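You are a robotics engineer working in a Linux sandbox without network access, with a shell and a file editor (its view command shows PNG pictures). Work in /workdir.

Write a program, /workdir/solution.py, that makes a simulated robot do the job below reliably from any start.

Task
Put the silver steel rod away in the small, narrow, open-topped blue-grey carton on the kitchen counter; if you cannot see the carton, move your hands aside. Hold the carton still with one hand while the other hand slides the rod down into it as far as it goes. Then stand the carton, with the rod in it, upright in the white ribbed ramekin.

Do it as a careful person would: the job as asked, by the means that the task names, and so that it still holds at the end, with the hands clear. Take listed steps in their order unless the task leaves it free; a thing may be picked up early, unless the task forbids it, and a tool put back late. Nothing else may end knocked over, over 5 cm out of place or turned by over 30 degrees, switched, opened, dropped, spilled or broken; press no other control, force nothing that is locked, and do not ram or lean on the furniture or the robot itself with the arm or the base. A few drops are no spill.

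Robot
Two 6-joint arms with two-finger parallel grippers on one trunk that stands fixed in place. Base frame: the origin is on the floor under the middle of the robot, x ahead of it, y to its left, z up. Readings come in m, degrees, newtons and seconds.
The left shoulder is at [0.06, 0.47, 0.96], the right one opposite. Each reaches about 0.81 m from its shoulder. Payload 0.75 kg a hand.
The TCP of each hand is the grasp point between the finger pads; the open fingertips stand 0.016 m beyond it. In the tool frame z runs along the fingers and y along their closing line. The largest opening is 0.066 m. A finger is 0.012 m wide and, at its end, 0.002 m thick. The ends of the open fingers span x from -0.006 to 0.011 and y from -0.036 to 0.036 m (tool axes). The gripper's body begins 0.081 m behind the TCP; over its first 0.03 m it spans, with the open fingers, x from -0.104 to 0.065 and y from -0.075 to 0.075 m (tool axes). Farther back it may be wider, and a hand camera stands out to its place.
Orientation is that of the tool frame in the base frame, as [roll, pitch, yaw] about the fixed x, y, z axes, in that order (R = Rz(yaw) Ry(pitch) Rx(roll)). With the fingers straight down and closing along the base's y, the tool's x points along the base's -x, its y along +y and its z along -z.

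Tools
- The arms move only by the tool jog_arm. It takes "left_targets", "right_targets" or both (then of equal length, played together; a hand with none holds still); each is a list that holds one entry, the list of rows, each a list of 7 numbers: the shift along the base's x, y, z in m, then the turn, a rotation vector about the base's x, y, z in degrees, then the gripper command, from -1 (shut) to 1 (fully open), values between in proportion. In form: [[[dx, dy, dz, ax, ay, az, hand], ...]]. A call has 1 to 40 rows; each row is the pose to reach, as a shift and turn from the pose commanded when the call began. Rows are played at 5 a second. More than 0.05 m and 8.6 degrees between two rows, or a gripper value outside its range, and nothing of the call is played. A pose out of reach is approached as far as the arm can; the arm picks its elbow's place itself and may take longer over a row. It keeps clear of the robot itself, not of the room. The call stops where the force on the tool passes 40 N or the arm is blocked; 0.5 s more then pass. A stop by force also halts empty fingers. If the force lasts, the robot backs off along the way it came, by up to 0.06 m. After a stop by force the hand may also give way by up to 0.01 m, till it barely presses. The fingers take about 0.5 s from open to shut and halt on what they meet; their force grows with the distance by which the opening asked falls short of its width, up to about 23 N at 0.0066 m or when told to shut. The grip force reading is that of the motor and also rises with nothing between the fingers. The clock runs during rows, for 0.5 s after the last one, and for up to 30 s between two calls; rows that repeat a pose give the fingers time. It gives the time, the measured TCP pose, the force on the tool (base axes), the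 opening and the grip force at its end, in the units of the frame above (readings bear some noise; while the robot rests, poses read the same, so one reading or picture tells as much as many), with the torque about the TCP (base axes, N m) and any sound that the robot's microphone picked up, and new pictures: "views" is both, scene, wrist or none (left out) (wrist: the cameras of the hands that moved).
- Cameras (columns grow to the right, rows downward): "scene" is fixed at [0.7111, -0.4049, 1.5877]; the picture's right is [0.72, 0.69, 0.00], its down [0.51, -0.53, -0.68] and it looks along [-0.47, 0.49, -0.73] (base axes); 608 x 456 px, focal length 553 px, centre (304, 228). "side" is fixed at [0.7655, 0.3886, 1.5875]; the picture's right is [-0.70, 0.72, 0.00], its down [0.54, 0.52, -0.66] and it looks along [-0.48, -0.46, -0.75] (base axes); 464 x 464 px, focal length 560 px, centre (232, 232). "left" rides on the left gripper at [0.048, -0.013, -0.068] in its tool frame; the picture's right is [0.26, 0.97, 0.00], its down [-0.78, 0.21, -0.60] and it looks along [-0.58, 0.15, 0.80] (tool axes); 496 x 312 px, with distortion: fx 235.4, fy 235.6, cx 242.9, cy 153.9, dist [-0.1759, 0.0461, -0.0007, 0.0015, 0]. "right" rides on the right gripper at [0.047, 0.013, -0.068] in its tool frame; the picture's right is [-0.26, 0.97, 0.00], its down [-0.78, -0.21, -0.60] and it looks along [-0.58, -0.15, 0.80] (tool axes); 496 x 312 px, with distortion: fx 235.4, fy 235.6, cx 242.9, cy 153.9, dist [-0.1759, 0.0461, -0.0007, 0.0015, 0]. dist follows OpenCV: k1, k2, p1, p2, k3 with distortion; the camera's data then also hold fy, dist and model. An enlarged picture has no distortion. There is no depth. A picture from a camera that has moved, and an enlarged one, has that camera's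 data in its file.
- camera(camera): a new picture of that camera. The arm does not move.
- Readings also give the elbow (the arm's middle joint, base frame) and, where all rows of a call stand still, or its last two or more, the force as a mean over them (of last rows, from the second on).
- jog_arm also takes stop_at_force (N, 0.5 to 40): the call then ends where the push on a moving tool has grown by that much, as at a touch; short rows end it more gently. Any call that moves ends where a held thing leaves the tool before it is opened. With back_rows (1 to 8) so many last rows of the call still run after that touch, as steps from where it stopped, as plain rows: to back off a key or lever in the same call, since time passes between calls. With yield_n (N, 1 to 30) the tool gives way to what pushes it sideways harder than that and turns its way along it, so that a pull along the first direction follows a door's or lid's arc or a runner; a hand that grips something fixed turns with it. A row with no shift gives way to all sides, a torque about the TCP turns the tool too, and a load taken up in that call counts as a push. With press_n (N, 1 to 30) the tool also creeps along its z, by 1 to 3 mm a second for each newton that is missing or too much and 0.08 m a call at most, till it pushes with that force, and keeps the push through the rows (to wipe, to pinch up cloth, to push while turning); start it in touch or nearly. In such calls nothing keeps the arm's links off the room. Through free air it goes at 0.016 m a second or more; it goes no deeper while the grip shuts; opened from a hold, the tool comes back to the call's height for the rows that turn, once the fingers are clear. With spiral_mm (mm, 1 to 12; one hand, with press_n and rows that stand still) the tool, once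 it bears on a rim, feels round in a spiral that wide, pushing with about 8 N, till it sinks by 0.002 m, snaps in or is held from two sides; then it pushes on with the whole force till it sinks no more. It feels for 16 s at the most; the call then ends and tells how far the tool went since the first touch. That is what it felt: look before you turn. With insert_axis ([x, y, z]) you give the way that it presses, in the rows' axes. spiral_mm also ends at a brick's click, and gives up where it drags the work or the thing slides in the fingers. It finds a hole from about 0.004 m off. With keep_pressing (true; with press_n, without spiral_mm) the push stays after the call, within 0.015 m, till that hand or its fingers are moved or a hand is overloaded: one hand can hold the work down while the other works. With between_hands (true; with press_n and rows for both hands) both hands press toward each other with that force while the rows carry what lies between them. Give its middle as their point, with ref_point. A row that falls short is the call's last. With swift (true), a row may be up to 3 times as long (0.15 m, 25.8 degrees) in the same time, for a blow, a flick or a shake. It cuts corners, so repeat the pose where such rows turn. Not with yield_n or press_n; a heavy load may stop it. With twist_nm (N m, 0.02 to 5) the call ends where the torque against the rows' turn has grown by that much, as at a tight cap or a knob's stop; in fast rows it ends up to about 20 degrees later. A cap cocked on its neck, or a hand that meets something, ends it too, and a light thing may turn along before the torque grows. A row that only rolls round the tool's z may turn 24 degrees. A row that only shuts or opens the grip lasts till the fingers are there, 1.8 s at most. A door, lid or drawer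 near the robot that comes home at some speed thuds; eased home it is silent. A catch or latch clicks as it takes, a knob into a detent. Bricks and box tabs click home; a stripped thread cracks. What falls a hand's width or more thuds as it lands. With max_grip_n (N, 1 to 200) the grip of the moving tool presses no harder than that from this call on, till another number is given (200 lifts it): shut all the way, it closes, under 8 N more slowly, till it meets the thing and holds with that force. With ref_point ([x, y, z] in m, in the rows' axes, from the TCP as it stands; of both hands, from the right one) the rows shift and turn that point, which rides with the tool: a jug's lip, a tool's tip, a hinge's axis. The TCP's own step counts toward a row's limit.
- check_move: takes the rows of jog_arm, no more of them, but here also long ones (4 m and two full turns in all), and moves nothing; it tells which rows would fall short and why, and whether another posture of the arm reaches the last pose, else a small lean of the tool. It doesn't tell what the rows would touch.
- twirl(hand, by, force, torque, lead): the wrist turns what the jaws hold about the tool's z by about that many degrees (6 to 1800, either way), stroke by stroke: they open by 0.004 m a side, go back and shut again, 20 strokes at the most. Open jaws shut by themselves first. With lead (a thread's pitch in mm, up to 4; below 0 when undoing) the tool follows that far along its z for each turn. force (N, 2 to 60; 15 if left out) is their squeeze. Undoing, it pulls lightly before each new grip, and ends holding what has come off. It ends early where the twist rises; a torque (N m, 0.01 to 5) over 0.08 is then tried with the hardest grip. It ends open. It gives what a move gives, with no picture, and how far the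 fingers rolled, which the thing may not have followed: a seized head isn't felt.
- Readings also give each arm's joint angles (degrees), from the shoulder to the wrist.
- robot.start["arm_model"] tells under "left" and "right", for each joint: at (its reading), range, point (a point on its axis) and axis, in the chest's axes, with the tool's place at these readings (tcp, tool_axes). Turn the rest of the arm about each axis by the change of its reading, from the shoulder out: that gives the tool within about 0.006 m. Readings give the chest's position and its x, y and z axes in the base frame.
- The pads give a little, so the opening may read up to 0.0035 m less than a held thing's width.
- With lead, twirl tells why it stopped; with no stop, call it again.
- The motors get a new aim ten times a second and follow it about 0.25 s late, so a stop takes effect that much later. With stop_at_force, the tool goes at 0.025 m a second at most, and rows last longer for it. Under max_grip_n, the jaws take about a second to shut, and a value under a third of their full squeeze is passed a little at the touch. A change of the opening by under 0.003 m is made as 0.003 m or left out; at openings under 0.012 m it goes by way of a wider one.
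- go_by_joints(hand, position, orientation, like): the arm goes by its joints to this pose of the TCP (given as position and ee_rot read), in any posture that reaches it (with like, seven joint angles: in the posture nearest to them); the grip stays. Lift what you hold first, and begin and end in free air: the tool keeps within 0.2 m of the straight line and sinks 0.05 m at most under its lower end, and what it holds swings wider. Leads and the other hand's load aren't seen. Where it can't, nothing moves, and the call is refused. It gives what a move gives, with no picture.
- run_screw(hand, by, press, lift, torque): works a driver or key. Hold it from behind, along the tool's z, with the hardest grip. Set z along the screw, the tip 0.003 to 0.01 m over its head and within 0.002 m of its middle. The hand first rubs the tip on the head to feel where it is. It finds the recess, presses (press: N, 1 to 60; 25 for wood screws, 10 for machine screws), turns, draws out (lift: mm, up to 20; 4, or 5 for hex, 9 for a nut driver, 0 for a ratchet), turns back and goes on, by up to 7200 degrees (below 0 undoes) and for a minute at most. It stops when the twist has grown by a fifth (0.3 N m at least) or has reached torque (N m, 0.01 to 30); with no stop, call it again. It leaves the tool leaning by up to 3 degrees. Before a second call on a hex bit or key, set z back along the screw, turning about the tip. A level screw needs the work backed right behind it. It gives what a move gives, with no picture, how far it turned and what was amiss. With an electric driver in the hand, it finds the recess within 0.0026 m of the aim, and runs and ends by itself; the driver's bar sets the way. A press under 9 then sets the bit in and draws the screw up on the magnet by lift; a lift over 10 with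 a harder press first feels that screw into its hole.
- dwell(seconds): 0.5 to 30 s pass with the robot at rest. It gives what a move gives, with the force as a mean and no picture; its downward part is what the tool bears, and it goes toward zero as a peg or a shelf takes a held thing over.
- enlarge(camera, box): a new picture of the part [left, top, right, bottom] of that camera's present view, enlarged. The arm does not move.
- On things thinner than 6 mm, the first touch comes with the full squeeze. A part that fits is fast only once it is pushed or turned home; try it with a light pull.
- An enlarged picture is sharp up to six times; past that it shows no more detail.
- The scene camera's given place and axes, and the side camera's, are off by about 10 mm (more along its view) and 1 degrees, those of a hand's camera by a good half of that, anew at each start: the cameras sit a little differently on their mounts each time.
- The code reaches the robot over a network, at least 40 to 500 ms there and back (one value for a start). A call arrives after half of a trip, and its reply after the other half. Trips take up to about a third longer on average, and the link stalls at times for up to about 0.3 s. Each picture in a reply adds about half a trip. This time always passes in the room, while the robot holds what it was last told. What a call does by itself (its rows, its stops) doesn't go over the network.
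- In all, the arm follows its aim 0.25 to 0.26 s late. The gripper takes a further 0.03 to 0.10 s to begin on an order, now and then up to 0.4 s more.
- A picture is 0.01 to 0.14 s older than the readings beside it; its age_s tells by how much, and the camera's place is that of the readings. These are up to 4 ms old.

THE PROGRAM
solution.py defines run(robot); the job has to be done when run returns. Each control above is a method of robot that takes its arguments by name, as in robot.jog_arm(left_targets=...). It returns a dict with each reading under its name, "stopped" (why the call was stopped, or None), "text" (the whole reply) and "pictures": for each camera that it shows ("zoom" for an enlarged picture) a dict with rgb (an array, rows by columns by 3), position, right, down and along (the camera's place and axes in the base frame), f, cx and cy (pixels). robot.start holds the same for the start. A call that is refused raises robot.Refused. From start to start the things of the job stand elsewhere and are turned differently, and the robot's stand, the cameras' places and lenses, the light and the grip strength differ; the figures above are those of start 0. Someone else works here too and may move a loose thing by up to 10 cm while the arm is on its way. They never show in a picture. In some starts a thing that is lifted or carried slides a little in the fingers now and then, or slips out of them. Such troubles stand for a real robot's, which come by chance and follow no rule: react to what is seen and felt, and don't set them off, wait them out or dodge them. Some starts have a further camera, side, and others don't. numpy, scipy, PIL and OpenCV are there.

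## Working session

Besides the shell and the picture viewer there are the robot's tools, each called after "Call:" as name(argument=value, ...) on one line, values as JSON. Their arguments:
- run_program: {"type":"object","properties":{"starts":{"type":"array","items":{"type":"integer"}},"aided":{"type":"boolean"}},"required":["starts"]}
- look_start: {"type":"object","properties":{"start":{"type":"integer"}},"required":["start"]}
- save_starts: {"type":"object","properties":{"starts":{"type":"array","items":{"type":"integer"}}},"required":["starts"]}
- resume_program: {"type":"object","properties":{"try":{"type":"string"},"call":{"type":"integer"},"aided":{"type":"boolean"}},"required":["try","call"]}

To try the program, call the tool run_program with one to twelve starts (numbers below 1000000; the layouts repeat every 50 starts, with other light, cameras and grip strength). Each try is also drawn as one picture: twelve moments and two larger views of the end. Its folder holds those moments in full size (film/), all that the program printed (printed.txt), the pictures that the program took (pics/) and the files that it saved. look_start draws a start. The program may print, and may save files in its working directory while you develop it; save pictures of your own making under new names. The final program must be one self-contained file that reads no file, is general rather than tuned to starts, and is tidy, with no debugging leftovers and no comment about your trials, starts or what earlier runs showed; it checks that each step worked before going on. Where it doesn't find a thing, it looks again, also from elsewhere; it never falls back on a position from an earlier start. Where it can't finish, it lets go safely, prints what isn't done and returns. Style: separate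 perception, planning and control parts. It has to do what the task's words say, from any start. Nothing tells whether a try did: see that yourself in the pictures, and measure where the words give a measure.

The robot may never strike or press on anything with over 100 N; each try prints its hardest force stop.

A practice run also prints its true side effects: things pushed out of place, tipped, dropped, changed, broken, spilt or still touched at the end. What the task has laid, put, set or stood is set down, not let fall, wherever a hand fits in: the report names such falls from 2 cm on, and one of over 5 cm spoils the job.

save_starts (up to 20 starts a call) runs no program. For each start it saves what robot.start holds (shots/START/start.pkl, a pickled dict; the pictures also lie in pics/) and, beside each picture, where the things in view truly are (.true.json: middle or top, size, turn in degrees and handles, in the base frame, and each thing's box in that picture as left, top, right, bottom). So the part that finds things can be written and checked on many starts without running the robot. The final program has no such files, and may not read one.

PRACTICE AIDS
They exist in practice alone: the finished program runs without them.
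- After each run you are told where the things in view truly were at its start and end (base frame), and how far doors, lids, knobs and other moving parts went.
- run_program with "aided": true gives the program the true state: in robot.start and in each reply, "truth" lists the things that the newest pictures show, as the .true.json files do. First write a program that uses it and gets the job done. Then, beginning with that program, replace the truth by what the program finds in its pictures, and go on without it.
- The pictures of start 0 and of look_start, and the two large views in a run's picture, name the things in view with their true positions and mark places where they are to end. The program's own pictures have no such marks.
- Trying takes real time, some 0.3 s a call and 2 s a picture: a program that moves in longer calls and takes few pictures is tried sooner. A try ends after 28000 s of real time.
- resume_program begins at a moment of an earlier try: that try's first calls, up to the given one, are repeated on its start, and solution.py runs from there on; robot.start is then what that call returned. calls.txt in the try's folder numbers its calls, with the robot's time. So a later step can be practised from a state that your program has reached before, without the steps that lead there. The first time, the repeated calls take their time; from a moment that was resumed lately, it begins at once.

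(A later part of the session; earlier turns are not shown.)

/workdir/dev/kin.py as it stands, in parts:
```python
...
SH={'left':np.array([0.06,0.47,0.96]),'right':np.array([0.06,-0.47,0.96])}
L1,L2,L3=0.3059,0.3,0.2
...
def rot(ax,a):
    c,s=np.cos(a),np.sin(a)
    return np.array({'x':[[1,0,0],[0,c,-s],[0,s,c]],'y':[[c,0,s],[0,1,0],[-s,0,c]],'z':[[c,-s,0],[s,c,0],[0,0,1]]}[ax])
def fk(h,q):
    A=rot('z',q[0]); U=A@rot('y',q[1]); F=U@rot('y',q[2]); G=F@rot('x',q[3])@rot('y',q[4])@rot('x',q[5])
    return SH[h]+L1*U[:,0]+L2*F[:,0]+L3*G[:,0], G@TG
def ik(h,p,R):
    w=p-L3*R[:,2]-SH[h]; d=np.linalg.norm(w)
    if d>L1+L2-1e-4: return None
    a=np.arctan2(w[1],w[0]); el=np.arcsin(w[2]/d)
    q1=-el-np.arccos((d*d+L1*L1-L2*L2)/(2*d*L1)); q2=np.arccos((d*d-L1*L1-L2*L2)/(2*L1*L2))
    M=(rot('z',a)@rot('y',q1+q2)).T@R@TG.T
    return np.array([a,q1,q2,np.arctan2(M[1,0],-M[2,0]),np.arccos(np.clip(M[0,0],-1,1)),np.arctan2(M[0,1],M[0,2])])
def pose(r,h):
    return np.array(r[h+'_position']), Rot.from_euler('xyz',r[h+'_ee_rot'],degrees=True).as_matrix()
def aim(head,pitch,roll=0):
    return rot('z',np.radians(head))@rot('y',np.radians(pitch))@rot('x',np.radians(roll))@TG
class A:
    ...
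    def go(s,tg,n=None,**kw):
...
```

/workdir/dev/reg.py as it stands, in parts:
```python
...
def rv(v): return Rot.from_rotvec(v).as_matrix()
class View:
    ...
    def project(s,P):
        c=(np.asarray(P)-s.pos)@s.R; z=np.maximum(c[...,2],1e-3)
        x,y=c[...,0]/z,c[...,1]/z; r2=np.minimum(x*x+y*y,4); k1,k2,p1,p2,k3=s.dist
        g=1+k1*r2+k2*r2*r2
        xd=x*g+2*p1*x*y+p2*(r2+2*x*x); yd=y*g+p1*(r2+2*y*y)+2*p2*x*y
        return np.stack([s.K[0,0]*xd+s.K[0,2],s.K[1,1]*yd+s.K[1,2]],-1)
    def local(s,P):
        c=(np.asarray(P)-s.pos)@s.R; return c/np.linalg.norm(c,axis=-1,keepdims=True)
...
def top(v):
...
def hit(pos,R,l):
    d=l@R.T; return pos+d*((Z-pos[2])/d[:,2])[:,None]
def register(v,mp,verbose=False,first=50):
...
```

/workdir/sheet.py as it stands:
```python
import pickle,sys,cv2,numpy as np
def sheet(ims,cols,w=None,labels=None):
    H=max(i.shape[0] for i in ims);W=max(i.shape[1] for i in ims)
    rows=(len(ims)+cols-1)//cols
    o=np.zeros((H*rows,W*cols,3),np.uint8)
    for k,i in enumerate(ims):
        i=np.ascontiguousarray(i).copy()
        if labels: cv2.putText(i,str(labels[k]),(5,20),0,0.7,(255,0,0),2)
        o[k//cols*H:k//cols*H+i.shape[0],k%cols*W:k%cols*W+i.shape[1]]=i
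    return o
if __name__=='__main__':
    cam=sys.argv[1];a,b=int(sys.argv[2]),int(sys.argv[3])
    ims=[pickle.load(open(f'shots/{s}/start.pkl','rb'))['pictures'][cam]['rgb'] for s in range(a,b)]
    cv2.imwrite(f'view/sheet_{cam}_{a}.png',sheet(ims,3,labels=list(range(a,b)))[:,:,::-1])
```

```bash
cd /workdir/dev; cat > t3.py <<'E'
import pickle
from reg import *
from kin import *
np.set_printoptions(suppress=True,linewidth=200,precision=1)
def frames(h,q):
    A=rot('z',q[0]); U=A@rot('y',q[1]); F=U@rot('y',q[2]); W=F@rot('x',q[3]); G=W@rot('y',q[4])@rot('x',q[5])
    e=SH[h]+L1*U[:,0]; w=e+L2*F[:,0]
    return [A[:,2],A[:,1],A[:,1],F[:,0],W[:,1],G[:,0]],[SH[h],SH[h],e,w,w,w],G
for s in (0,4,7):
    D=pickle.load(open(f'e{s}.pkl','rb'))
    for h in('left','right'):
        d=[x for x in D if x[0][0]==h]
        E=[];J=[];names=None
        for (hh,q,qc,qp,(p,R)),p0,R0,p1,R1 in d:
            e=np.r_[(p1-p0)*1000,Rot.from_matrix(R1@R0.T).as_rotvec(degrees=True)]
            if s==0 and h=='right': print(np.degrees(q),e[:3],e[3:],R.T@e[3:])
            ax,pt,G=frames(h,q); k=np.pi/180*1000
            jac=np.array([np.r_[np.cross(a,p0-o)*k,a] for a,o in zip(ax,pt)]).T
            com=pt[3]+0.1*G[:,0]
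            tq=np.array([np.cross(com-o,[0,0,-1])@a for a,o in zip(ax,pt)])/0.1
            cols={'base':np.eye(6)[:,:3],'baserot':np.array([np.r_[np.cross(a,p0-SH[h])*k,a] for a in np.eye(3)[:2]]).T,'q':jac,'mount':np.r_[R,np.zeros((3,3))],
              'toolrot':np.array([np.r_[np.cross(a,p0-p)*k,a] for a in R.T[:2]]).T,
              'sag':(jac*tq)[:,1:5],'play':jac*np.sign(qc-qp),'sin':jac*np.sin(q),'cos':jac*np.cos(q),'sg':(jac*np.tanh(tq*10))[:,3:5]}
            E.append(e);J.append(cols)
        E=np.array(E); w=np.r_[1,1,1,4,4,4]
        print(s,h,'raw',np.sqrt((E**2).mean(0)))
        for use in (['base','q','mount'],['base','q','mount','toolrot','baserot'],['base','q','mount','toolrot','baserot','sag'],['base','q','mount','toolrot','baserot','sag','play'],['base','q','mount','toolrot','baserot','sag','sin','cos']):
            A_=np.concatenate([np.concatenate([c[u] for u in use],1)*w[:,None] for c in J]); b=(E*w).ravel()
            x=np.linalg.solve(A_.T@A_+0.03*np.eye(A_.shape[1]),A_.T@b)
            res=(b-A_@x).reshape(-1,6)/w
            i=np.cumsum([0]+[J[0][u].shape[1] for u in use])
            print('   ',use[-1],np.round(np.sqrt((res**2).mean(0)),2).tolist(),*([f'{u}{x[a:b_]}' for u,a,b_ in zip(use,i,i[1:])] if use[-1] in('play',) else []))
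E
python3 t3.py
```

```text
0 left raw [3.  8.2 3.1 4.6 3.4 3. ]
    mount [0.49, 0.45, 0.73, 0.14, 0.3, 0.09]
    baserot [0.41, 0.32, 0.33, 0.06, 0.07, 0.07]
    sag [0.39, 0.33, 0.31, 0.06, 0.06, 0.06]
    play [0.34, 0.24, 0.29, 0.05, 0.07, 0.05] base[-1.   3.4  1.2] q[ 1.7  0.3 -0.5 -5.2 -0.5 -1.3] mount[ 4.3  3.3 -0.8] toolrot[-0.4  0.4] baserot[-0.4 -0. ] sag[-0.   0.1  0.1 -0.2] play[-0. -0. -0. -0. -0. -0.]
    cos [0.31, 0.33, 0.3, 0.05, 0.07, 0.05]
[ 37.5 -86.3  89.5  -9.8  58.6  21.8] [-0.6 -6.1  3.7] [ 1.5 -0.4 -2. ] [-0.2 -0.9  2.3]
[ 29.4 -61.8  55.7  15.3  94.4 -75.7] [ 3.3 -0.5  3.6] [ 0.1 -1.1 -2.8] [1.8 0.2 2.4]
[ 42.9 -74.7  85.  -13.6  38.   20.4] [-0.8 -5.4  4.9] [ 1.8  0.2 -1.6] [-0.1 -0.8  2.3]
[ 55.7 -70.   67.6 -18.6  68.6  41. ] [-1.2 -5.1  3.7] [ 1.8 -0.1 -1.7] [-0.6 -0.7  2.3]
[ 29.7 -62.   55.8   1.   97.5 -60.4] [ 3.5 -0.8  3. ] [ 0.2 -1.6 -2.4] [ 1.6 -0.2  2.4]
[ 33.7 -76.2  90.2 -11.4  23.7  14.1] [-2.  -6.2  5.8] [ 1.9  0.2 -1.5] [ 0.2 -0.7  2.3]
[ 51.8 -76.7  87.3 -10.1  36.6  15.1] [-0.2 -5.2  4. ] [ 1.8  0.4 -1.8] [ 0.1 -1.   2.4]
[ 58.9 -63.9  67.7 -25.3  47.8  38.2] [-2.2 -4.9  4.6] [ 2.   0.5 -1.3] [-0.5 -0.6  2.3]
[ 54.8 -57.   50.2   0.4  67.4   0.4] [ 1.2 -3.9  3.9] [ 1.2  0.1 -2.3] [ 0.4 -1.   2.4]
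[ 72.1 -41.7  38.9 -54.   82.8  81. ] [-5.7 -4.3  2.9] [ 2.5  0.2 -0.5] [-0.9  0.5  2.3]
[ 52.6 -47.3  47.  -28.6  56.5  42.9] [-3.  -4.5  4.2] [ 2.   0.  -1.5] [-0.4 -0.6  2.4]
[ 33.6 -67.   60.2   0.8  97.9   9.8] [ 2.  -4.4  2.5] [ 0.3 -1.2 -2.5] [ 0.1 -1.2  2.5]
[ 40.1 -57.   53.   25.   78.2 -55. ] [ 3.6 -1.7  4.2] [ 0.2 -0.1 -2.8] [ 1.5 -0.3  2.4]
[ 46.4 -80.8  84.  -24.   69.5  55.6] [-3.3 -4.7  4.2] [ 1.8 -0.4 -1.6] [-0.8 -0.3  2.3]
[ 44.2 -68.3  71.2  11.5  59.9 -21.6] [ 2.4 -3.8  4.4] [ 0.8  0.  -2.5] [ 0.9 -0.8  2.4]
[ 43.5 -50.5  43.8 -25.2  81.5  59.8] [-3.6 -4.6  4.5] [ 1.8 -0.5 -1.6] [-0.8 -0.   2.3]
[ 37.3 -53.5  49.1  10.5  68.6 -19.1] [ 2.  -4.6  3.6] [ 0.8 -0.2 -2.6] [ 0.9 -0.9  2.4]
[ 37.7 -48.9  36.6  -0.4  87.6   5.4] [ 1.  -4.9  3.7] [ 0.8 -0.5 -2.3] [ 0.2 -0.9  2.3]
[ 38.6 -61.   68.9  45.5  47.1 -59.6] [ 3.8 -5.2  3.4] [ 0.3  0.9 -2.6] [ 1.5 -0.2  2.3]
[ 50.1 -57.4  52.1 -26.6  82.3  65.1] [-4.1 -4.3  4.2] [ 1.9 -0.5 -1.5] [-1.  -0.   2.2]
[ 48.7 -51.5  54.  -15.   34.3  19.2] [-0.9 -5.5  5.3] [ 1.9  0.8 -1.4] [-0.  -0.6  2.4]
0 right raw [2.8 4.6 4.1 1.5 0.6 2. ]
    mount [0.42, 0.38, 0.52, 0.17, 0.37, 0.12]
    baserot [0.29, 0.25, 0.37, 0.07, 0.11, 0.08]
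    sag [0.29, 0.23, 0.37, 0.06, 0.09, 0.07]
    play [0.3, 0.22, 0.38, 0.05, 0.07, 0.05] base[-2.7 -2.9  0. ] q[ 0.  -0.2  0.3  0.1 -1.3  2.3] mount[ 0.2 -6.7 -2.8] toolrot[0.4 0.4] baserot[-0.  -0.1] sag[ 0.  -0.1  0.3  0.3] play[-0.  -0.  -0.  -0.1 -0.  -0.1]
    cos [0.29, 0.21, 0.38, 0.05, 0.08, 0.06]
4 left raw [3.6 3.  2.6 1.6 0.5 0.7]
    mount [0.28, 0.3, 0.23, 0.06, 0.05, 0.09]
    baserot [0.29, 0.3, 0.23, 0.05, 0.05, 0.09]
    sag [0.28, 0.29, 0.21, 0.05, 0.05, 0.08]
    play [0.25, 0.24, 0.22, 0.04, 0.04, 0.06] base[-6.6  2.3  3.2] q[ 0.3 -0.  -0.  -1.4 -1.4  0.4] mount[-0.3  4.1  0.7] toolrot[ 0.  -0.1] baserot[-0.1 -0. ] sag[0.  0.1 0.2 0. ] play[-0.  -0.  -0.  -0.  -0.  -0.1]
    cos [0.26, 0.26, 0.21, 0.05, 0.05, 0.06]
4 right raw [3.4 6.1 4.8 1.5 1.5 3. ]
    mount [0.38, 0.52, 0.44, 0.11, 0.1, 0.09]
    baserot [0.35, 0.46, 0.42, 0.07, 0.08, 0.07]
    sag [0.34, 0.42, 0.37, 0.08, 0.08, 0.06]
    play [0.35, 0.38, 0.35, 0.08, 0.08, 0.04] base[-7.8  0.6  0.5] q[ 0.6 -0.  -0.4 -2.5 -0.7  4.4] mount[-9.3 -5.1  2.9] toolrot[-0.2  0. ] baserot[ 0.3 -0.1] sag[ 0.   0.2  0.2 -0.1] play[ 0.  -0.  -0.   0.  -0.  -0.1]
    cos [0.31, 0.36, 0.35, 0.07, 0.07, 0.06]
7 left raw [6.1 6.  6.2 2.4 0.7 2.4]
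    mount [0.32, 0.36, 0.29, 0.23, 0.26, 0.08]
    baserot [0.33, 0.36, 0.26, 0.06, 0.05, 0.08]
    sag [0.31, 0.36, 0.21, 0.06, 0.05, 0.07]
    play [0.26, 0.31, 0.19, 0.06, 0.04, 0.05] base[-4.9  2.4 -0.2] q[-0.3  0.  -0.1 -0.1 -1.7 -3.1] mount[-1.5  7.8 12. ] toolrot[-0.   0.4] baserot[-0.2 -0.1] sag[ 0.1 -0.1  0.2  0.1] play[-0.  -0.  -0.  -0.1 -0.  -0. ]
    cos [0.25, 0.32, 0.21, 0.06, 0.05, 0.05]
7 right raw [13.5  9.4  1.6  0.6  4.2  1.7]
    mount [0.49, 0.6, 0.46, 0.18, 0.24, 0.14]
    baserot [0.31, 0.34, 0.44, 0.07, 0.08, 0.07]
    sag [0.27, 0.31, 0.44, 0.08, 0.06, 0.07]
    play [0.24, 0.3, 0.4, 0.07, 0.06, 0.06] base[-13.6   5.5   0.8] q[ 0.4 -0.4  0.3 -2.  -3.4 -1. ] mount[ 6.2  2.2 -1.5] toolrot[ 0.6 -0.1] baserot[-0.   0.1] sag[ 0.  -0.1  0.3  0. ] play[-0.  -0.  -0.  -0.  -0.  -0.1]
    cos [0.25, 0.27, 0.4, 0.07, 0.06, 0.09]
```

```bash
cd /workdir; sed -i 's/^            print(h,.t.,s.r/            0 and print(h,"t",s.r/' dev/kin.py; cat dev/kin.py > solution.py; cat >> solution.py <<'E'
import pickle
def run(robot):
    a=A(robot)
    a.log.append(robot.dwell(seconds=1))
    park={'left':([0.3,0.47,1.15],aim(0,90)),'right':([0.3,-0.47,1.15],aim(0,90))}
    a.go(park)
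    for tg in ({'left':([0.45,0.15,1.08],aim(-90,0)),'right':([0.45,-0.1,1.06],aim(70,25))},{'left':([0.42,0.25,1.02],aim(0,90)),'right':([0.55,-0.15,1.04],aim(50,45))}):
        a.go(tg)
        for k in range(2):
            r=robot.dwell(seconds=1); r['cmd']=dict(a.cmd); a.log.append(r)
        q={h:ik(h,np.array(t[0]),t[1]) for h,t in tg.items()}
        for j in range(6):
            for d in (1.5,3,2,1,0,-1,-2,-3,-2,-1,0):
                a.go({h:fk(h,q[h]+np.radians(d)*np.eye(6)[j]) for h in q})
    pickle.dump(a.log,open('log.pkl','wb'))
E
cd dev; cat > t4.py <<'E'
import pickle
from reg import *
from kin import *
import sys; sys.path.insert(0,'..')
from sheet import sheet
np.set_printoptions(suppress=True,linewidth=200,precision=1)
def cam(h,x,q):
    p,R=fk(h,q+x[3:9]); return p+x[:3]+R@x[9:12],R@rv(x[12:15])
ims=[]
for s in (0,4,7):
    D=pickle.load(open(f'e{s}.pkl','rb'))
    st=pickle.load(open(f'../shots/{s}/start.pkl','rb'))
    for h in('left','right'):
        d=[x for x in D if x[0][0]==h]
        p,R=d[0][0][4]; m0=R.T@(d[0][1]-p); M0=R.T@d[0][2]
        def f(x):
            o=[]
            for (hh,q,qc,qp,_),p0,R0,p1,R1 in d:
                p,R=fk(h,q+x[3:9]); o+=[(p+x[:3]+R@(m0+x[9:12])-p1)/0.0004,Rot.from_matrix(R@rv(x[12:15])@M0@R1.T).as_rotvec(degrees=True)/0.08]
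            return np.concatenate(o+[x[:3]/0.01,x[3:9]/0.04,x[9:12]/0.006,x[12:]/0.006])
        r=least_squares(f,np.zeros(15),x_scale=0.01); x=r.x
        print(s,h,r.cost,x[:3]*1e3,np.degrees(x[3:9]),m0*1e3,x[9:12]*1e3,np.degrees(x[12:]))
        v=View(st['pictures'][h]); v.pos=m0+x[9:12]; v.R=rv(x[12:])@M0
        im=cv2.resize(v.rgb,None,fx=4,fy=4,interpolation=cv2.INTER_CUBIC); im=(255*(im/255.)**0.6).astype(np.uint8)
        for sg in(-1,1):
            P=np.array([[-0.006,sg*.033,.016],[0.006,sg*.033,.016],[0.006,sg*.033,0],[-0.006,sg*.033,0]])
            uv=(v.project(P)+.5)*4
            cv2.polylines(im,[uv.astype(np.int32)],True,(255,0,0),1)
            c=uv.mean(0).astype(int); ims.append(im[c[1]-140:c[1]+140,c[0]-140:c[0]+140].copy())
cv2.imwrite('../view/a.png',sheet(ims,4)[:,:,::-1])
E
python3 t4.py
```

```text
0 left 72.01083142982628 [-1.  3.  2.] [ 1.7 -0.1  0.1 -5.5 -0.6 -1.2] [ 46.2 -13.2 -67. ] [ 5.5  3.4 -1.2] [-0.4  0.5 -0. ]
0 right 65.41798277579906 [-3.4 -2.5  0.2] [ 0.  -0.   0.   0.  -1.4  2.3] [ 47.5  13.  -67.3] [-0.3 -6.6 -4. ] [0.4 0.5 0.1]
4 left 47.238830954944675 [-6.   0.9  2.3] [ 0.2 -0.1  0.3 -1.5 -1.4  0.4] [ 46.4 -11.8 -67.2] [ 1.   3.4 -0.2] [ 0.   0.1 -0. ]
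4 right 55.25083087098474 [-8.8  0.6  1.1] [ 0.5  0.1  0.  -2.4 -0.7  4.2] [ 47.5  13.2 -67.9] [-9.4 -5.3  2.8] [-0.3 -0.   0.1]
7 left 47.57268479130076 [-5.8  4.7  0.6] [-0.3  0.3 -0.7 -0.  -1.7 -3.1] [ 49.  -12.6 -67.6] [-3.5  7.7 12.3] [-0.1  0.4 -0.1]
7 right 67.26458320676124 [-14.4   4.6   0.7] [ 0.3 -0.  -0.1 -1.9 -3.5 -1. ] [ 47.7  12.2 -67.5] [ 6.1  3.5 -1.7] [ 0.7  0.  -0. ]
```

View /workdir/view/a.png

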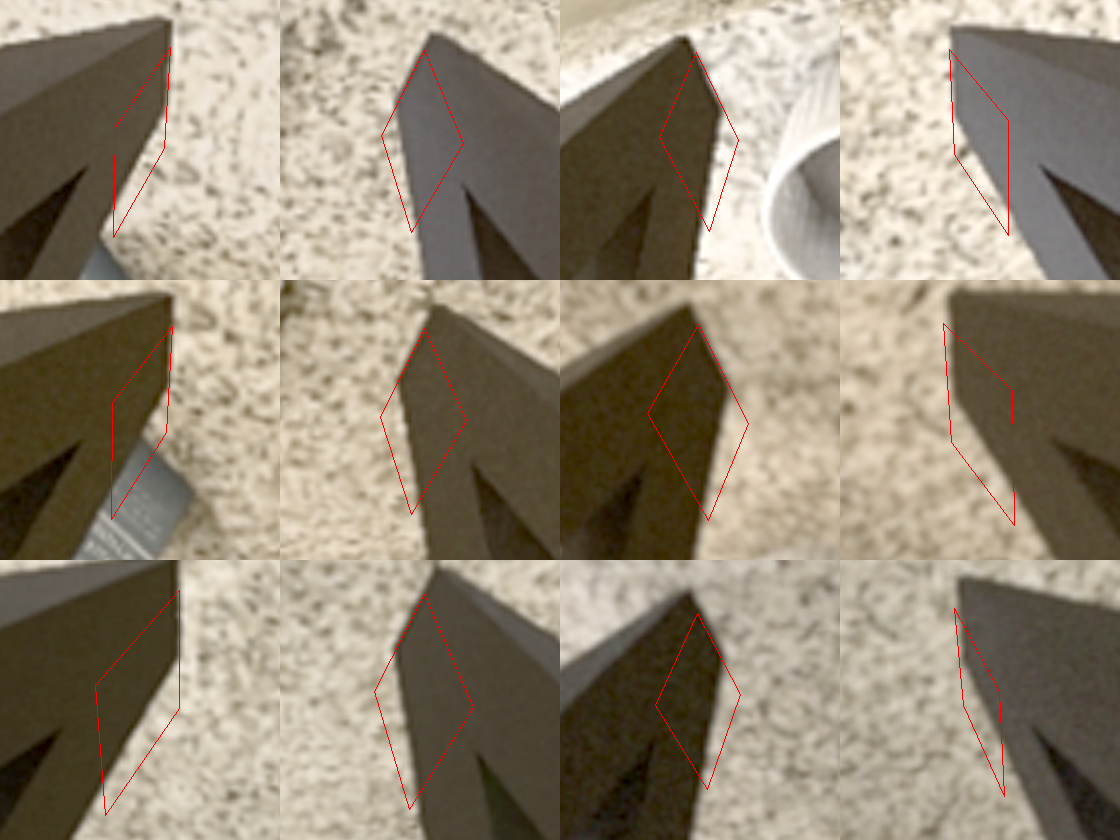

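Call:
run_program(starts=[0,7])

```text
start 0: the program ran to its end; ended at 146 s after 140 calls; force stops 0; side effects: none; picture: runs/005_start0/film.png
truly, at the start (base frame, m): eyelet setter middle [0.44, 0.25, 0.895], turned -90.0 degrees; open eyelet setter carton middle [0.49, 0.061, 0.925], turned -141.0 degrees; eyelet setters carton top [0.49, 0.061, 0.894], turned -141.0 degrees; ramekin middle [0.422, -0.155, 0.913], turned 138.0 degrees
truly, at the end (base frame, m): eyelet setter middle [0.44, 0.25, 0.895], turned -90.0 degrees; open eyelet setter carton middle [0.49, 0.061, 0.925], turned -141.0 degrees; eyelet setters carton top [0.49, 0.061, 0.894], turned -141.0 degrees; ramekin middle [0.422, -0.155, 0.913], turned 138.0 degrees

start 7: the program ran to its end; ended at 165 s after 140 calls; force stops 0; side effects: none; picture: runs/005_start7/film.png
truly, at the start (base frame, m): eyelet setter middle [0.39, 0.25, 0.895], turned -90.0 degrees; open eyelet setter carton middle [0.575, 0.121, 0.925], turned -73.0 degrees; eyelet setters carton top [0.575, 0.121, 0.894], turned -73.0 degrees; ramekin middle [0.562, -0.094, 0.913], turned -58.0 degrees
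truly, at the end (base frame, m): eyelet setter middle [0.39, 0.25, 0.895], turned -90.0 degrees; open eyelet setter carton middle [0.575, 0.121, 0.925], turned -73.0 degrees; eyelet setters carton top [0.575, 0.121, 0.894], turned -73.0 degrees; ramekin middle [0.562, -0.094, 0.913], turned -58.0 degrees
```

```bash
cd /workdir/dev; cat > t5.py <<'E'
import pickle
from kin import *
np.set_printoptions(suppress=True,linewidth=200,precision=2)
for s in (0,7):
    log=pickle.load(open(f'../runs/005_start{s}/log.pkl','rb'))
    for h in ('left','right'):
        if s==7 and h=='right': continue
        for base in (2,2+69):
            L=log[base:base+69]
            lag=np.array([np.degrees(ik(h,*pose(r,h))-ik(h,*r['cmd'][h])) for r in L])
            print(s,h,np.degrees(ik(h,*L[0]['cmd'][h])),'settle',lag[0],lag[1],lag[2])
            for j in range(6):
                l=lag[3+11*j:14+11*j]
                print('  j',j,l[:,j],'others ptp',np.ptp(l,axis=0))
E
python3 t5.py
```

```text
0 left [-17.1  -61.24  90.84 -98.64  75.18 120.72] settle [ 0.42 -0.18 -0.59  1.07  1.38 -1.1 ] [ 0.4  -0.13 -0.46  0.92  1.33 -0.98] [ 0.39 -0.04 -0.49  0.97  1.41 -1.04]
  j 0 [-0.    0.05  0.44  0.4   0.52  0.45  0.3   0.48 -0.    0.08  0.03] others ptp [0.53 0.31 0.2  0.34 0.12 0.5 ]
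  j 1 [-0.08  0.36  1.37  2.1   2.09  2.11  1.81  2.04  1.07  0.12  0.05] others ptp [0.09 2.19 0.16 0.2  0.28 0.36]
  j 2 [-0.79 -0.6   0.23  0.2   0.27  0.07 -0.14  0.27 -0.79 -1.46 -1.41] others ptp [0.12 0.34 1.73 0.36 0.26 0.53]
  j 3 [ 0.55  0.25  0.73  0.69  0.9   0.48  0.92  0.96 -0.    0.27  0.11] others ptp [0.05 0.11 0.54 0.96 0.2  0.35]
  j 4 [0.35 0.54 1.4  1.08 1.39 1.37 1.58 1.21 0.73 0.67 0.72] others ptp [0.09 0.15 0.2  0.21 1.22 0.57]
  j 5 [-1.4  -1.29 -0.66 -0.54 -0.51 -0.63 -0.63 -0.73 -1.32 -1.11 -0.99] others ptp [0.03 0.1  0.2  0.1  0.06 0.89]
0 left [-31.43 -66.38  70.25   0.    86.13 -31.43] settle [ 0.09  1.33  0.68 -0.51 -0.21  0.24] [ 0.05  1.34  0.48 -0.32 -0.15  0.18] [ 0.02  1.3   0.38 -0.27 -0.08  0.15]
  j 0 [-0.02  0.07  0.64  0.38  0.27  0.36  0.33  0.42  0.02  0.14  0.04] others ptp [0.66 0.43 0.24 0.27 0.32 0.31]
  j 1 [-0.7  -1.12  0.15  1.11  1.06  1.5   1.61  1.44  0.39 -0.58 -0.83] others ptp [0.28 2.73 0.37 0.27 0.61 0.21]
  j 2 [ 0.12  0.11  1.03  1.03  1.02  0.84  1.02  0.69 -0.2  -0.04  0.15] others ptp [0.05 0.32 1.23 0.23 0.37 0.15]
  j 3 [-0.54 -0.46 -0.01  0.1   0.07 -0.01 -0.04 -0.13 -0.46 -0.51 -0.48] others ptp [0.11 0.11 0.21 0.64 0.26 0.44]
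  j 4 [-0.36 -0.43  0.17 -0.08  0.39  0.17 -0.06  0.28 -0.73 -0.57 -0.26] others ptp [0.14 0.1  0.26 0.24 1.12 0.16]
  j 5 [ 0.21  0.    0.83  0.63  0.38  0.49  0.6   0.27  0.09  0.1  -0.05] others ptp [0.07 0.08 0.18 0.26 0.31 0.88]
0 right [ 31.33 -70.42  90.65  74.98  35.9  -90.36] settle [-1.02 -0.11 -0.8  -0.99  2.65  0.8 ] [-0.93 -0.04 -0.77 -1.03  2.48  0.98] [-0.96  0.02 -0.74 -0.93  2.59  0.84]
  j 0 [-0.94 -1.09 -0.75 -0.69 -0.69 -0.7  -0.58 -0.48 -0.7  -0.85 -0.95] others ptp [0.61 0.13 0.38 0.55 0.7  0.42]
  j 1 [-0.43 -0.39  0.67  1.69  1.82  1.87  1.84  1.96  0.93  0.04  0.06] others ptp [0.18 2.38 0.35 0.9  0.43 0.8 ]
  j 2 [-0.8  -0.76 -0.39 -0.07  0.04 -0.14 -0.06 -0.33 -1.18 -0.89 -0.68] others ptp [0.27 0.18 1.22 0.96 0.61 1.01]
  j 3 [-0.65 -1.17 -0.84 -1.09 -0.52 -0.33 -0.03 -1.11 -0.86 -1.38 -0.67] others ptp [0.06 0.1  0.3  1.35 0.39 0.86]
  j 4 [1.72 1.89 2.41 2.33 2.37 2.58 2.54 2.3  1.42 1.43 1.58] others ptp [0.1  0.09 0.14 0.78 1.16 0.82]
  j 5 [ 0.17 -0.12  0.83  1.15  0.43  0.58  1.17  1.59  0.97  0.55  0.83] others ptp [0.06 0.12 0.35 1.06 0.39 1.71]
0 right [ 27.94 -59.61  67.74  23.62  41.52 -34.12] settle [-0.48 -0.16  0.21  1.94  1.47 -1.57] [-0.52 -0.13  0.12  1.92  1.52 -1.64] [-0.56 -0.06  0.04  1.94  1.55 -1.68]
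  j 0 [-0.83 -0.78 -0.31 -0.49 -0.55 -0.43 -0.57 -0.65 -0.96 -0.94 -0.89] others ptp [0.65 0.24 0.66 0.77 0.67 0.87]
  j 1 [-0.48 -0.63  0.45  1.43  1.74  2.    2.2   2.13  0.99  0.02 -0.18] others ptp [0.1  2.83 0.71 0.66 0.75 0.76]
  j 2 [-0.24 -0.96 -0.27 -0.01 -0.21 -0.41 -0.1  -0.2  -0.54 -0.58 -0.53] others ptp [0.07 0.32 0.95 0.76 0.73 0.94]
  j 3 [1.48 1.43 2.21 1.97 2.46 1.59 2.35 2.4  1.76 2.16 1.54] others ptp [0.07 0.15 0.3  1.02 0.55 0.86]
  j 4 [1.15 1.42 1.69 2.15 2.01 1.91 2.21 1.9  1.43 0.97 0.8 ] others ptp [0.16 0.11 0.21 0.42 1.41 0.5 ]
  j 5 [-1.79 -1.64 -1.59 -0.9  -1.45 -1.3  -1.27 -1.08 -1.75 -1.69 -2.15] others ptp [0.09 0.06 0.13 0.72 0.28 1.25]
7 left [-17.1  -61.24  90.84 -98.64  75.18 120.72] settle [ 0.36 -0.08 -0.56  0.56  1.36 -0.8 ] [ 0.35  0.03 -0.59  0.48  1.41 -0.82] [ 0.33  0.02 -0.48  0.42  1.3  -0.8 ]
  j 0 [ 0.2   0.04  0.32  0.45  0.28  0.37  0.32  0.39 -0.1   0.01 -0.  ] others ptp [0.55 0.3  0.22 0.24 0.32 0.34]
  j 1 [0.01 0.11 1.12 2.19 2.4  2.33 2.4  2.45 1.43 0.37 0.14] others ptp [0.1  2.44 0.18 0.11 0.15 0.12]
  j 2 [-0.95 -0.94  0.07 -0.05 -0.04 -0.08 -0.24  0.01 -0.98 -1.12 -1.08] others ptp [0.13 0.24 1.19 0.17 0.12 0.17]
  j 3 [ 0.16 -0.09  0.59  0.75  0.73  1.    0.66  0.91 -0.02  0.02  0.17] others ptp [0.06 0.08 0.36 1.09 0.17 0.13]
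  j 4 [0.53 0.48 1.33 1.66 1.51 1.4  1.49 1.41 0.68 0.83 0.89] others ptp [0.05 0.1  0.1  0.24 1.18 0.17]
  j 5 [-1.17 -1.34 -0.83 -0.65 -0.53 -0.72 -0.5  -0.58 -1.56 -1.03 -0.94] others ptp [0.03 0.1  0.15 0.07 0.14 1.06]
7 left [-31.43 -66.38  70.25   0.    86.13 -31.43] settle [ 0.43  1.19  1.12 -0.7  -0.75  0.7 ] [ 0.39  1.19  0.95 -0.43 -0.65  0.64] [ 0.4   1.11  0.93 -0.46 -0.68  0.65]
  j 0 [0.15 0.09 0.43 0.39 0.37 0.37 0.33 0.3  0.01 0.02 0.11] others ptp [0.41 0.31 0.17 0.11 0.14 0.33]
  j 1 [-0.72 -1.21 -0.2   0.77  1.06  0.94  1.09  1.04 -0.01 -1.04 -1.15] others ptp [0.18 2.3  0.12 0.14 0.29 0.07]
  j 2 [ 0.18 -0.07  0.93  0.91  0.93  0.88  0.95  0.67  0.04 -0.18  0.11] others ptp [0.12 0.53 1.14 0.18 0.24 0.11]
  j 3 [-0.48 -0.59  0.08 -0.36 -0.07 -0.32 -0.15 -0.04 -0.73 -0.51 -0.48] others ptp [0.08 0.11 0.24 0.81 0.32 0.19]
  j 4 [-0.52 -0.34  0.21 -0.16  0.35 -0.04  0.31 -0.1  -0.45 -0.87 -0.71] others ptp [0.1  0.09 0.15 0.22 1.22 0.12]
  j 5 [ 0.05 -0.04  0.9   0.54  0.56  0.57  0.38  0.56 -0.36  0.05 -0.05] others ptp [0.09 0.14 0.29 0.24 0.45 1.26]
```

```bash
cd /workdir/dev; cat > t6.py <<'E'
import pickle,os,json,copy
from reg import *
from kin import *
np.set_printoptions(suppress=True,linewidth=200,precision=1)
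for s in (0,4,7):
    if not os.path.exists(f'm{s}.pkl'):
        log=pickle.load(open(f'../runs/004_start{s}/log.pkl','rb'))
        sc=View(log[0]['pictures']['scene']); mp=top(sc); D=[]
        for r in log[2:]:
            for h in ('left','right'):
                if h in r.get('pictures',{}):
                    v=View(r['pictures'][h]); m=register(v,mp)
                    if m is not None and len(m[0])>40:
                        p,R=pose(r,h); i=np.linspace(0,len(m[0])-1,40).astype(int)
                        D.append((h,ik(h,p,R),R.T@(v.pos0-p),R.T@v.R0,m[0][i],sc.local(m[1][i])))
        pickle.dump((sc,D),open(f'm{s}.pkl','wb'))
    sc,D=pickle.load(open(f'm{s}.pkl','rb'))
    for sb,sub in ((0.01,1),(0.0005,1),(0.0005,4)):
        def res(x,D):
            o=[]
            for h,q,m0,M0,l,ls in D:
                a=x[6:21] if h=='left' else x[21:]
                p,R=fk(h,q+a[3:9]); P=hit(sc.pos+x[:3],rv(x[3:6])@sc.R,ls)
                d=(P-(p+a[:3]+R@(m0+a[9:12])))@(R@rv(a[12:15])@M0)
                o.append((d/np.linalg.norm(d,axis=1,keepdims=True)-l).ravel())
            return np.concatenate(o)
        sig=np.r_[[.01]*3,[.012]*3,np.tile(np.r_[[sb]*3,.015,.01,.01,.05,.05,.05,[.006]*3,[.006]*3],2)]
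        r=least_squares(lambda x:np.r_[res(x,D[::sub])/0.004,x/sig],np.zeros(36),x_scale=sig); x=r.x
        print(s,sb,sub,'rms mrad',(1e3*np.sqrt(np.mean(res(x,D)**2))).round(2),'scene',x[:3]*1e3,np.degrees(x[3:6]))
        for a in(x[6:21],x[21:]): print('     ',a[:3]*1e3,np.degrees(a[3:9]),a[9:12]*1e3,np.degrees(a[12:]))
    v=copy.copy(sc); v.pos=sc.pos+x[:3]; v.R=rv(x[3:6])@sc.R
    if s==0:
        for uv in ([547,87],[300,318],[607,110]):
            l=np.array([[(uv[0]-304)/553.2,(uv[1]-228)/553.2,1]]); print(hit(v.pos,v.R,l)*1000)
E
time python3 t6.py
```

```text
0 0.01 1 rms mrad 1.09 scene [-3.2 -4.  -3.1] [-0.  -0.4 -0. ]
      [6.1 4.4 1.4] [ 1.4 -0.2  0.1 -5.3 -0.4 -1.3] [ 5.1  3.3 -1.3] [-0.2  0.3 -0. ]
      [-2.9 -0.4 -3. ] [-0.4  0.1 -0.3 -0.  -1.2  2.2] [-0.4 -6.3 -5.6] [0.3 0.4 0. ]
0 0.0005 1 rms mrad 1.13 scene [-0.6  1.1 -3.5] [-0.  -0.4  0.6]
      [0.1 1.5 0.4] [ 2.1 -0.3  0.1 -5.3 -0.4 -1.2] [ 5.   3.5 -1.6] [-0.2  0.3 -0. ]
      [-0.1 -1.5 -1.2] [ 0.1  0.2 -0.3 -0.  -1.2  2.2] [ 0.1 -6.6 -5.1] [0.3 0.3 0. ]
0 0.0005 4 rms mrad 1.75 scene [-3.   1.  -2.6] [-0.1 -0.5  0.5]
      [0.1 0.3 0.2] [ 2.2 -0.3  0.1 -5.4 -0.4 -1. ] [ 5.4  3.8 -1.4] [-0.1  0.3 -0. ]
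      [-0.1 -0.3 -0.2] [ 0.   0.1  0.1 -0.1 -1.4  2.3] [ 1.1 -6.5 -6. ] [0.2 0.1 0.1]
[[359.2 731.7 890. ]]
[[390.7 -81.9 890. ]]
[[491.6 742.  890. ]]
4 0.01 1 rms mrad 0.93 scene [ 8.1 -2.1  4.5] [ 1.4  0.  -0.1]
      [-1.3  1.   0. ] [ 0.1 -0.1  0.1 -1.4 -1.2  0.4] [-0.6  3.6 -0.9] [ 0.  -0.1 -0. ]
      [-6.8  1.2 -1.3] [ 0.2  0.2 -0.1 -2.4 -0.6  4.3] [-9.6 -4.7  1.4] [-0.3 -0.1  0.1]
4 0.0005 1 rms mrad 0.94 scene [14.1  1.   4.7] [1.4 0.  0.3]
      [ 0. -0.  0.] [ 0.4 -0.1  0.1 -1.4 -1.2  0.4] [-0.6  3.6 -0.9] [ 0.  -0.1 -0. ]
      [-0.1 -0.  -0.5] [ 0.6  0.2 -0.1 -2.4 -0.6  4.3] [-9.4 -4.7  1.7] [-0.3 -0.1  0.1]
4 0.0005 4 rms mrad 1.39 scene [13.1 -2.6  5.5] [ 1.5 -0.   0.1]
      [0.  0.1 0.2] [ 0.4  0.   0.2 -1.4 -1.4  0.5] [-1.1  3.7 -2. ] [ 0.1 -0.  -0. ]
      [-0.  -0.1  0.2] [ 0.6  0.2 -0.2 -2.5 -0.5  4.3] [-7.8 -5.1  2.3] [-0.3 -0.1  0.1]
7 0.01 1 rms mrad 1.1 scene [12.5 -3.7 -0.3] [-0.2  0.6  0.1]
      [-0.8  0.2 -1.7] [-0.3  0.3 -0.9 -0.  -1.5 -3.2] [-2.1  7.8 11. ] [-0.   0.4 -0. ]
      [-11.7   3.5  -0.9] [ 0.3  0.1 -0.3 -2.  -3.5 -1. ] [ 5.6  3.  -2.1] [0.5 0.  0. ]
7 0.0005 1 rms mrad 1.11 scene [24.6  0.6  0.3] [-0.2  0.6  0.8]
      [ 0.1 -0.8 -0.5] [ 0.3  0.3 -0.9 -0.  -1.5 -3.2] [-1.9  7.8 11.4] [-0.   0.4 -0. ]
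      [-0.1  0.8 -0.2] [ 0.9  0.1 -0.3 -1.9 -3.5 -1. ] [ 5.6  3.2 -1.8] [0.6 0.1 0. ]
7 0.0005 4 rms mrad 1.48 scene [22.7 -0.1  0.9] [-0.2  0.4  0.8]
      [ 0.1 -0.2 -0. ] [ 0.3  0.2 -0.5 -0.1 -1.8 -3.2] [-2.1  7.3 11.5] [-0.   0.4 -0.1]
      [-0.1  0.2  0.1] [ 1.   0.3 -0.4 -1.9 -3.4 -0.9] [ 6.3  2.3 -2. ] [ 0.5 -0.2 -0. ]
real	0m48.111s
user	0m48.213s
sys	0m4.529s
```

```bash
cd /workdir/dev; cat > t7.py <<'E'
from reg import *
from kin import *
np.set_printoptions(suppress=True,linewidth=200,precision=2)
h='right'; m0=np.array([.047,.013,-.068]); M0=np.column_stack([[-0.26,0.97,0],[-0.78,-0.21,-0.60],[-0.58,-0.15,0.80]])
def jac(q,cam=True,off=np.zeros(3)):
    def f(a):
        p,R=fk(h,q+a[:6])
        return (p+R@(m0+a[6:9]),R@rv(a[9:])) if cam else (p+R@off,R)
    p0,R0=f(np.zeros(12)); J=[]
    for e in np.eye(12)*1e-5:
        p,R=f(e); J.append(np.r_[p-p0,Rot.from_matrix(R@R0.T).as_rotvec()]/1e-5)
    return np.array(J).T
sig=np.r_[.015,.01,.01,.05,.05,.05,[.006]*3,[.006]*3]
rng=np.random.default_rng(0); C=[]
while len(C)<1500:
    c=[rng.choice([.35,.4,.45,.5,.55]),rng.choice([-.2,-.15,-.1,-.05,0,.05]),rng.choice([1.05,1.1]),rng.choice(np.arange(-30,121,15)),rng.choice([30,45,60,75,90,105]),rng.choice(np.arange(-150,151,30))]
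    p,R=np.array(c[:3]),aim(*c[3:]); q=ik(h,p,R)
    if q is None or q[2]<0.6 or not 0.4<q[4]<2.0 or abs(q[3])>2.0 or abs(q[5])>2.7: continue
    w=p-0.2*R[:,2]
    if w[1]<-0.25 or w[0]>0.52 or w[0]<0.25: continue
    d=R@M0[:,2]; cp=p+R@m0
    if d[2]>-0.55: continue
    d=R@(M0[:,2]-0.25*M0[:,1]); g=cp+d*(Z-cp[2])/d[2]
    if d[2]>-0.6 or not(0.44<g[0]<0.6 and -0.15<g[1]<0.15): continue
    C.append((c,q,jac(q)/np.r_[[.0004]*3,[.0013]*3][:,None]))
T=[jac(ik(h,np.array(p),R),False,o)[:3] for p,R,o in (([.45,0,1.05],aim(90,0),np.array([.09,0,.012])),([.45,0,.94],aim(80,25),np.zeros(3)),([.42,-.2,.907],aim(0,90),np.array([0,0,.016])))]
def cost(S):
    P=np.linalg.inv(np.diag(sig**-2)+sum(C[i][2].T@C[i][2] for i in S))
    return sum(np.trace(t@P@t.T) for t in T),P
for n in (4,5,6):
    S=list(range(n))
    for it in range(3):
        for k in range(n): S[k]=min(range(len(C)),key=lambda i:cost(S[:k]+[i]+S[k+1:])[0])
    c,P=cost(S); print(n,[np.sqrt(np.diag(t@P@t.T))*1e3 for t in T],np.sqrt(np.diag(P))*np.r_[[57.3]*6,[1e3]*3,[57.3]*3])
    for i in sorted(S,key=lambda i:C[i][1][5]): print('   ',[float(v) for v in C[i][0]],np.degrees(C[i][1]).round())
E
time python3 t7.py
```

```text
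4 [array([0.61, 0.23, 0.32]), array([0.26, 0.26, 0.29]), array([0.25, 0.22, 0.2 ])] [0.02 0.05 0.07 0.04 0.05 0.34 0.23 0.35 0.26 0.04 0.04 0.34]
    [0.45, -0.05, 1.05, -15.0, 30.0, 150.0] [  64.  -45.   50.  -60.   78. -121.]
    [0.45, -0.1, 1.05, 105.0, 45.0, 90.0] [ 29. -52.  55.  44.  79.   8.]
    [0.35, -0.1, 1.1, 15.0, 60.0, 60.0] [ 61. -72.  67. -22.  74. 108.]
    [0.5, -0.05, 1.05, 90.0, 30.0, -150.0] [ 29. -48.  54.  59.  61. 129.]
5 [array([0.59, 0.2 , 0.29]), array([0.22, 0.22, 0.27]), array([0.22, 0.2 , 0.19])] [0.02 0.05 0.06 0.03 0.04 0.34 0.21 0.34 0.24 0.03 0.03 0.34]
    [0.5, -0.15, 1.05, 90.0, 60.0, -90.0] [  27.  -51.   46.   27.   81. -154.]
    [0.45, -0.05, 1.05, -15.0, 30.0, 150.0] [  64.  -45.   50.  -60.   78. -121.]
    [0.35, -0.15, 1.1, -30.0, 60.0, -90.0] [ 61. -66.  60. -30.  96.  -2.]
    [0.4, -0.05, 1.05, 90.0, 30.0, 120.0] [ 36. -64.  81.  65.  51.  33.]
    [0.5, -0.05, 1.05, 90.0, 30.0, -150.0] [ 29. -48.  54.  59.  61. 129.]
6 [array([0.58, 0.18, 0.26]), array([0.2 , 0.2 , 0.24]), array([0.2 , 0.18, 0.17])] [0.02 0.04 0.05 0.03 0.04 0.34 0.19 0.33 0.22 0.03 0.03 0.34]
    [0.5, -0.15, 1.05, 90.0, 60.0, -90.0] [  27.  -51.   46.   27.   81. -154.]
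    [0.45, -0.05, 1.05, -15.0, 30.0, 150.0] [  64.  -45.   50.  -60.   78. -121.]
    [0.45, -0.05, 1.05, -15.0, 30.0, 150.0] [  64.  -45.   50.  -60.   78. -121.]
    [0.35, -0.15, 1.05, 30.0, 75.0, 0.0] [ 50. -74.  76.  -5.  74.  21.]
    [0.4, -0.05, 1.05, 90.0, 30.0, 120.0] [ 36. -64.  81.  65.  51.  33.]
    [0.5, -0.05, 1.05, 90.0, 30.0, -150.0] [ 29. -48.  54.  59.  61. 129.]
real	0m5.394s
user	0m5.518s
sys	0m0.064s
```

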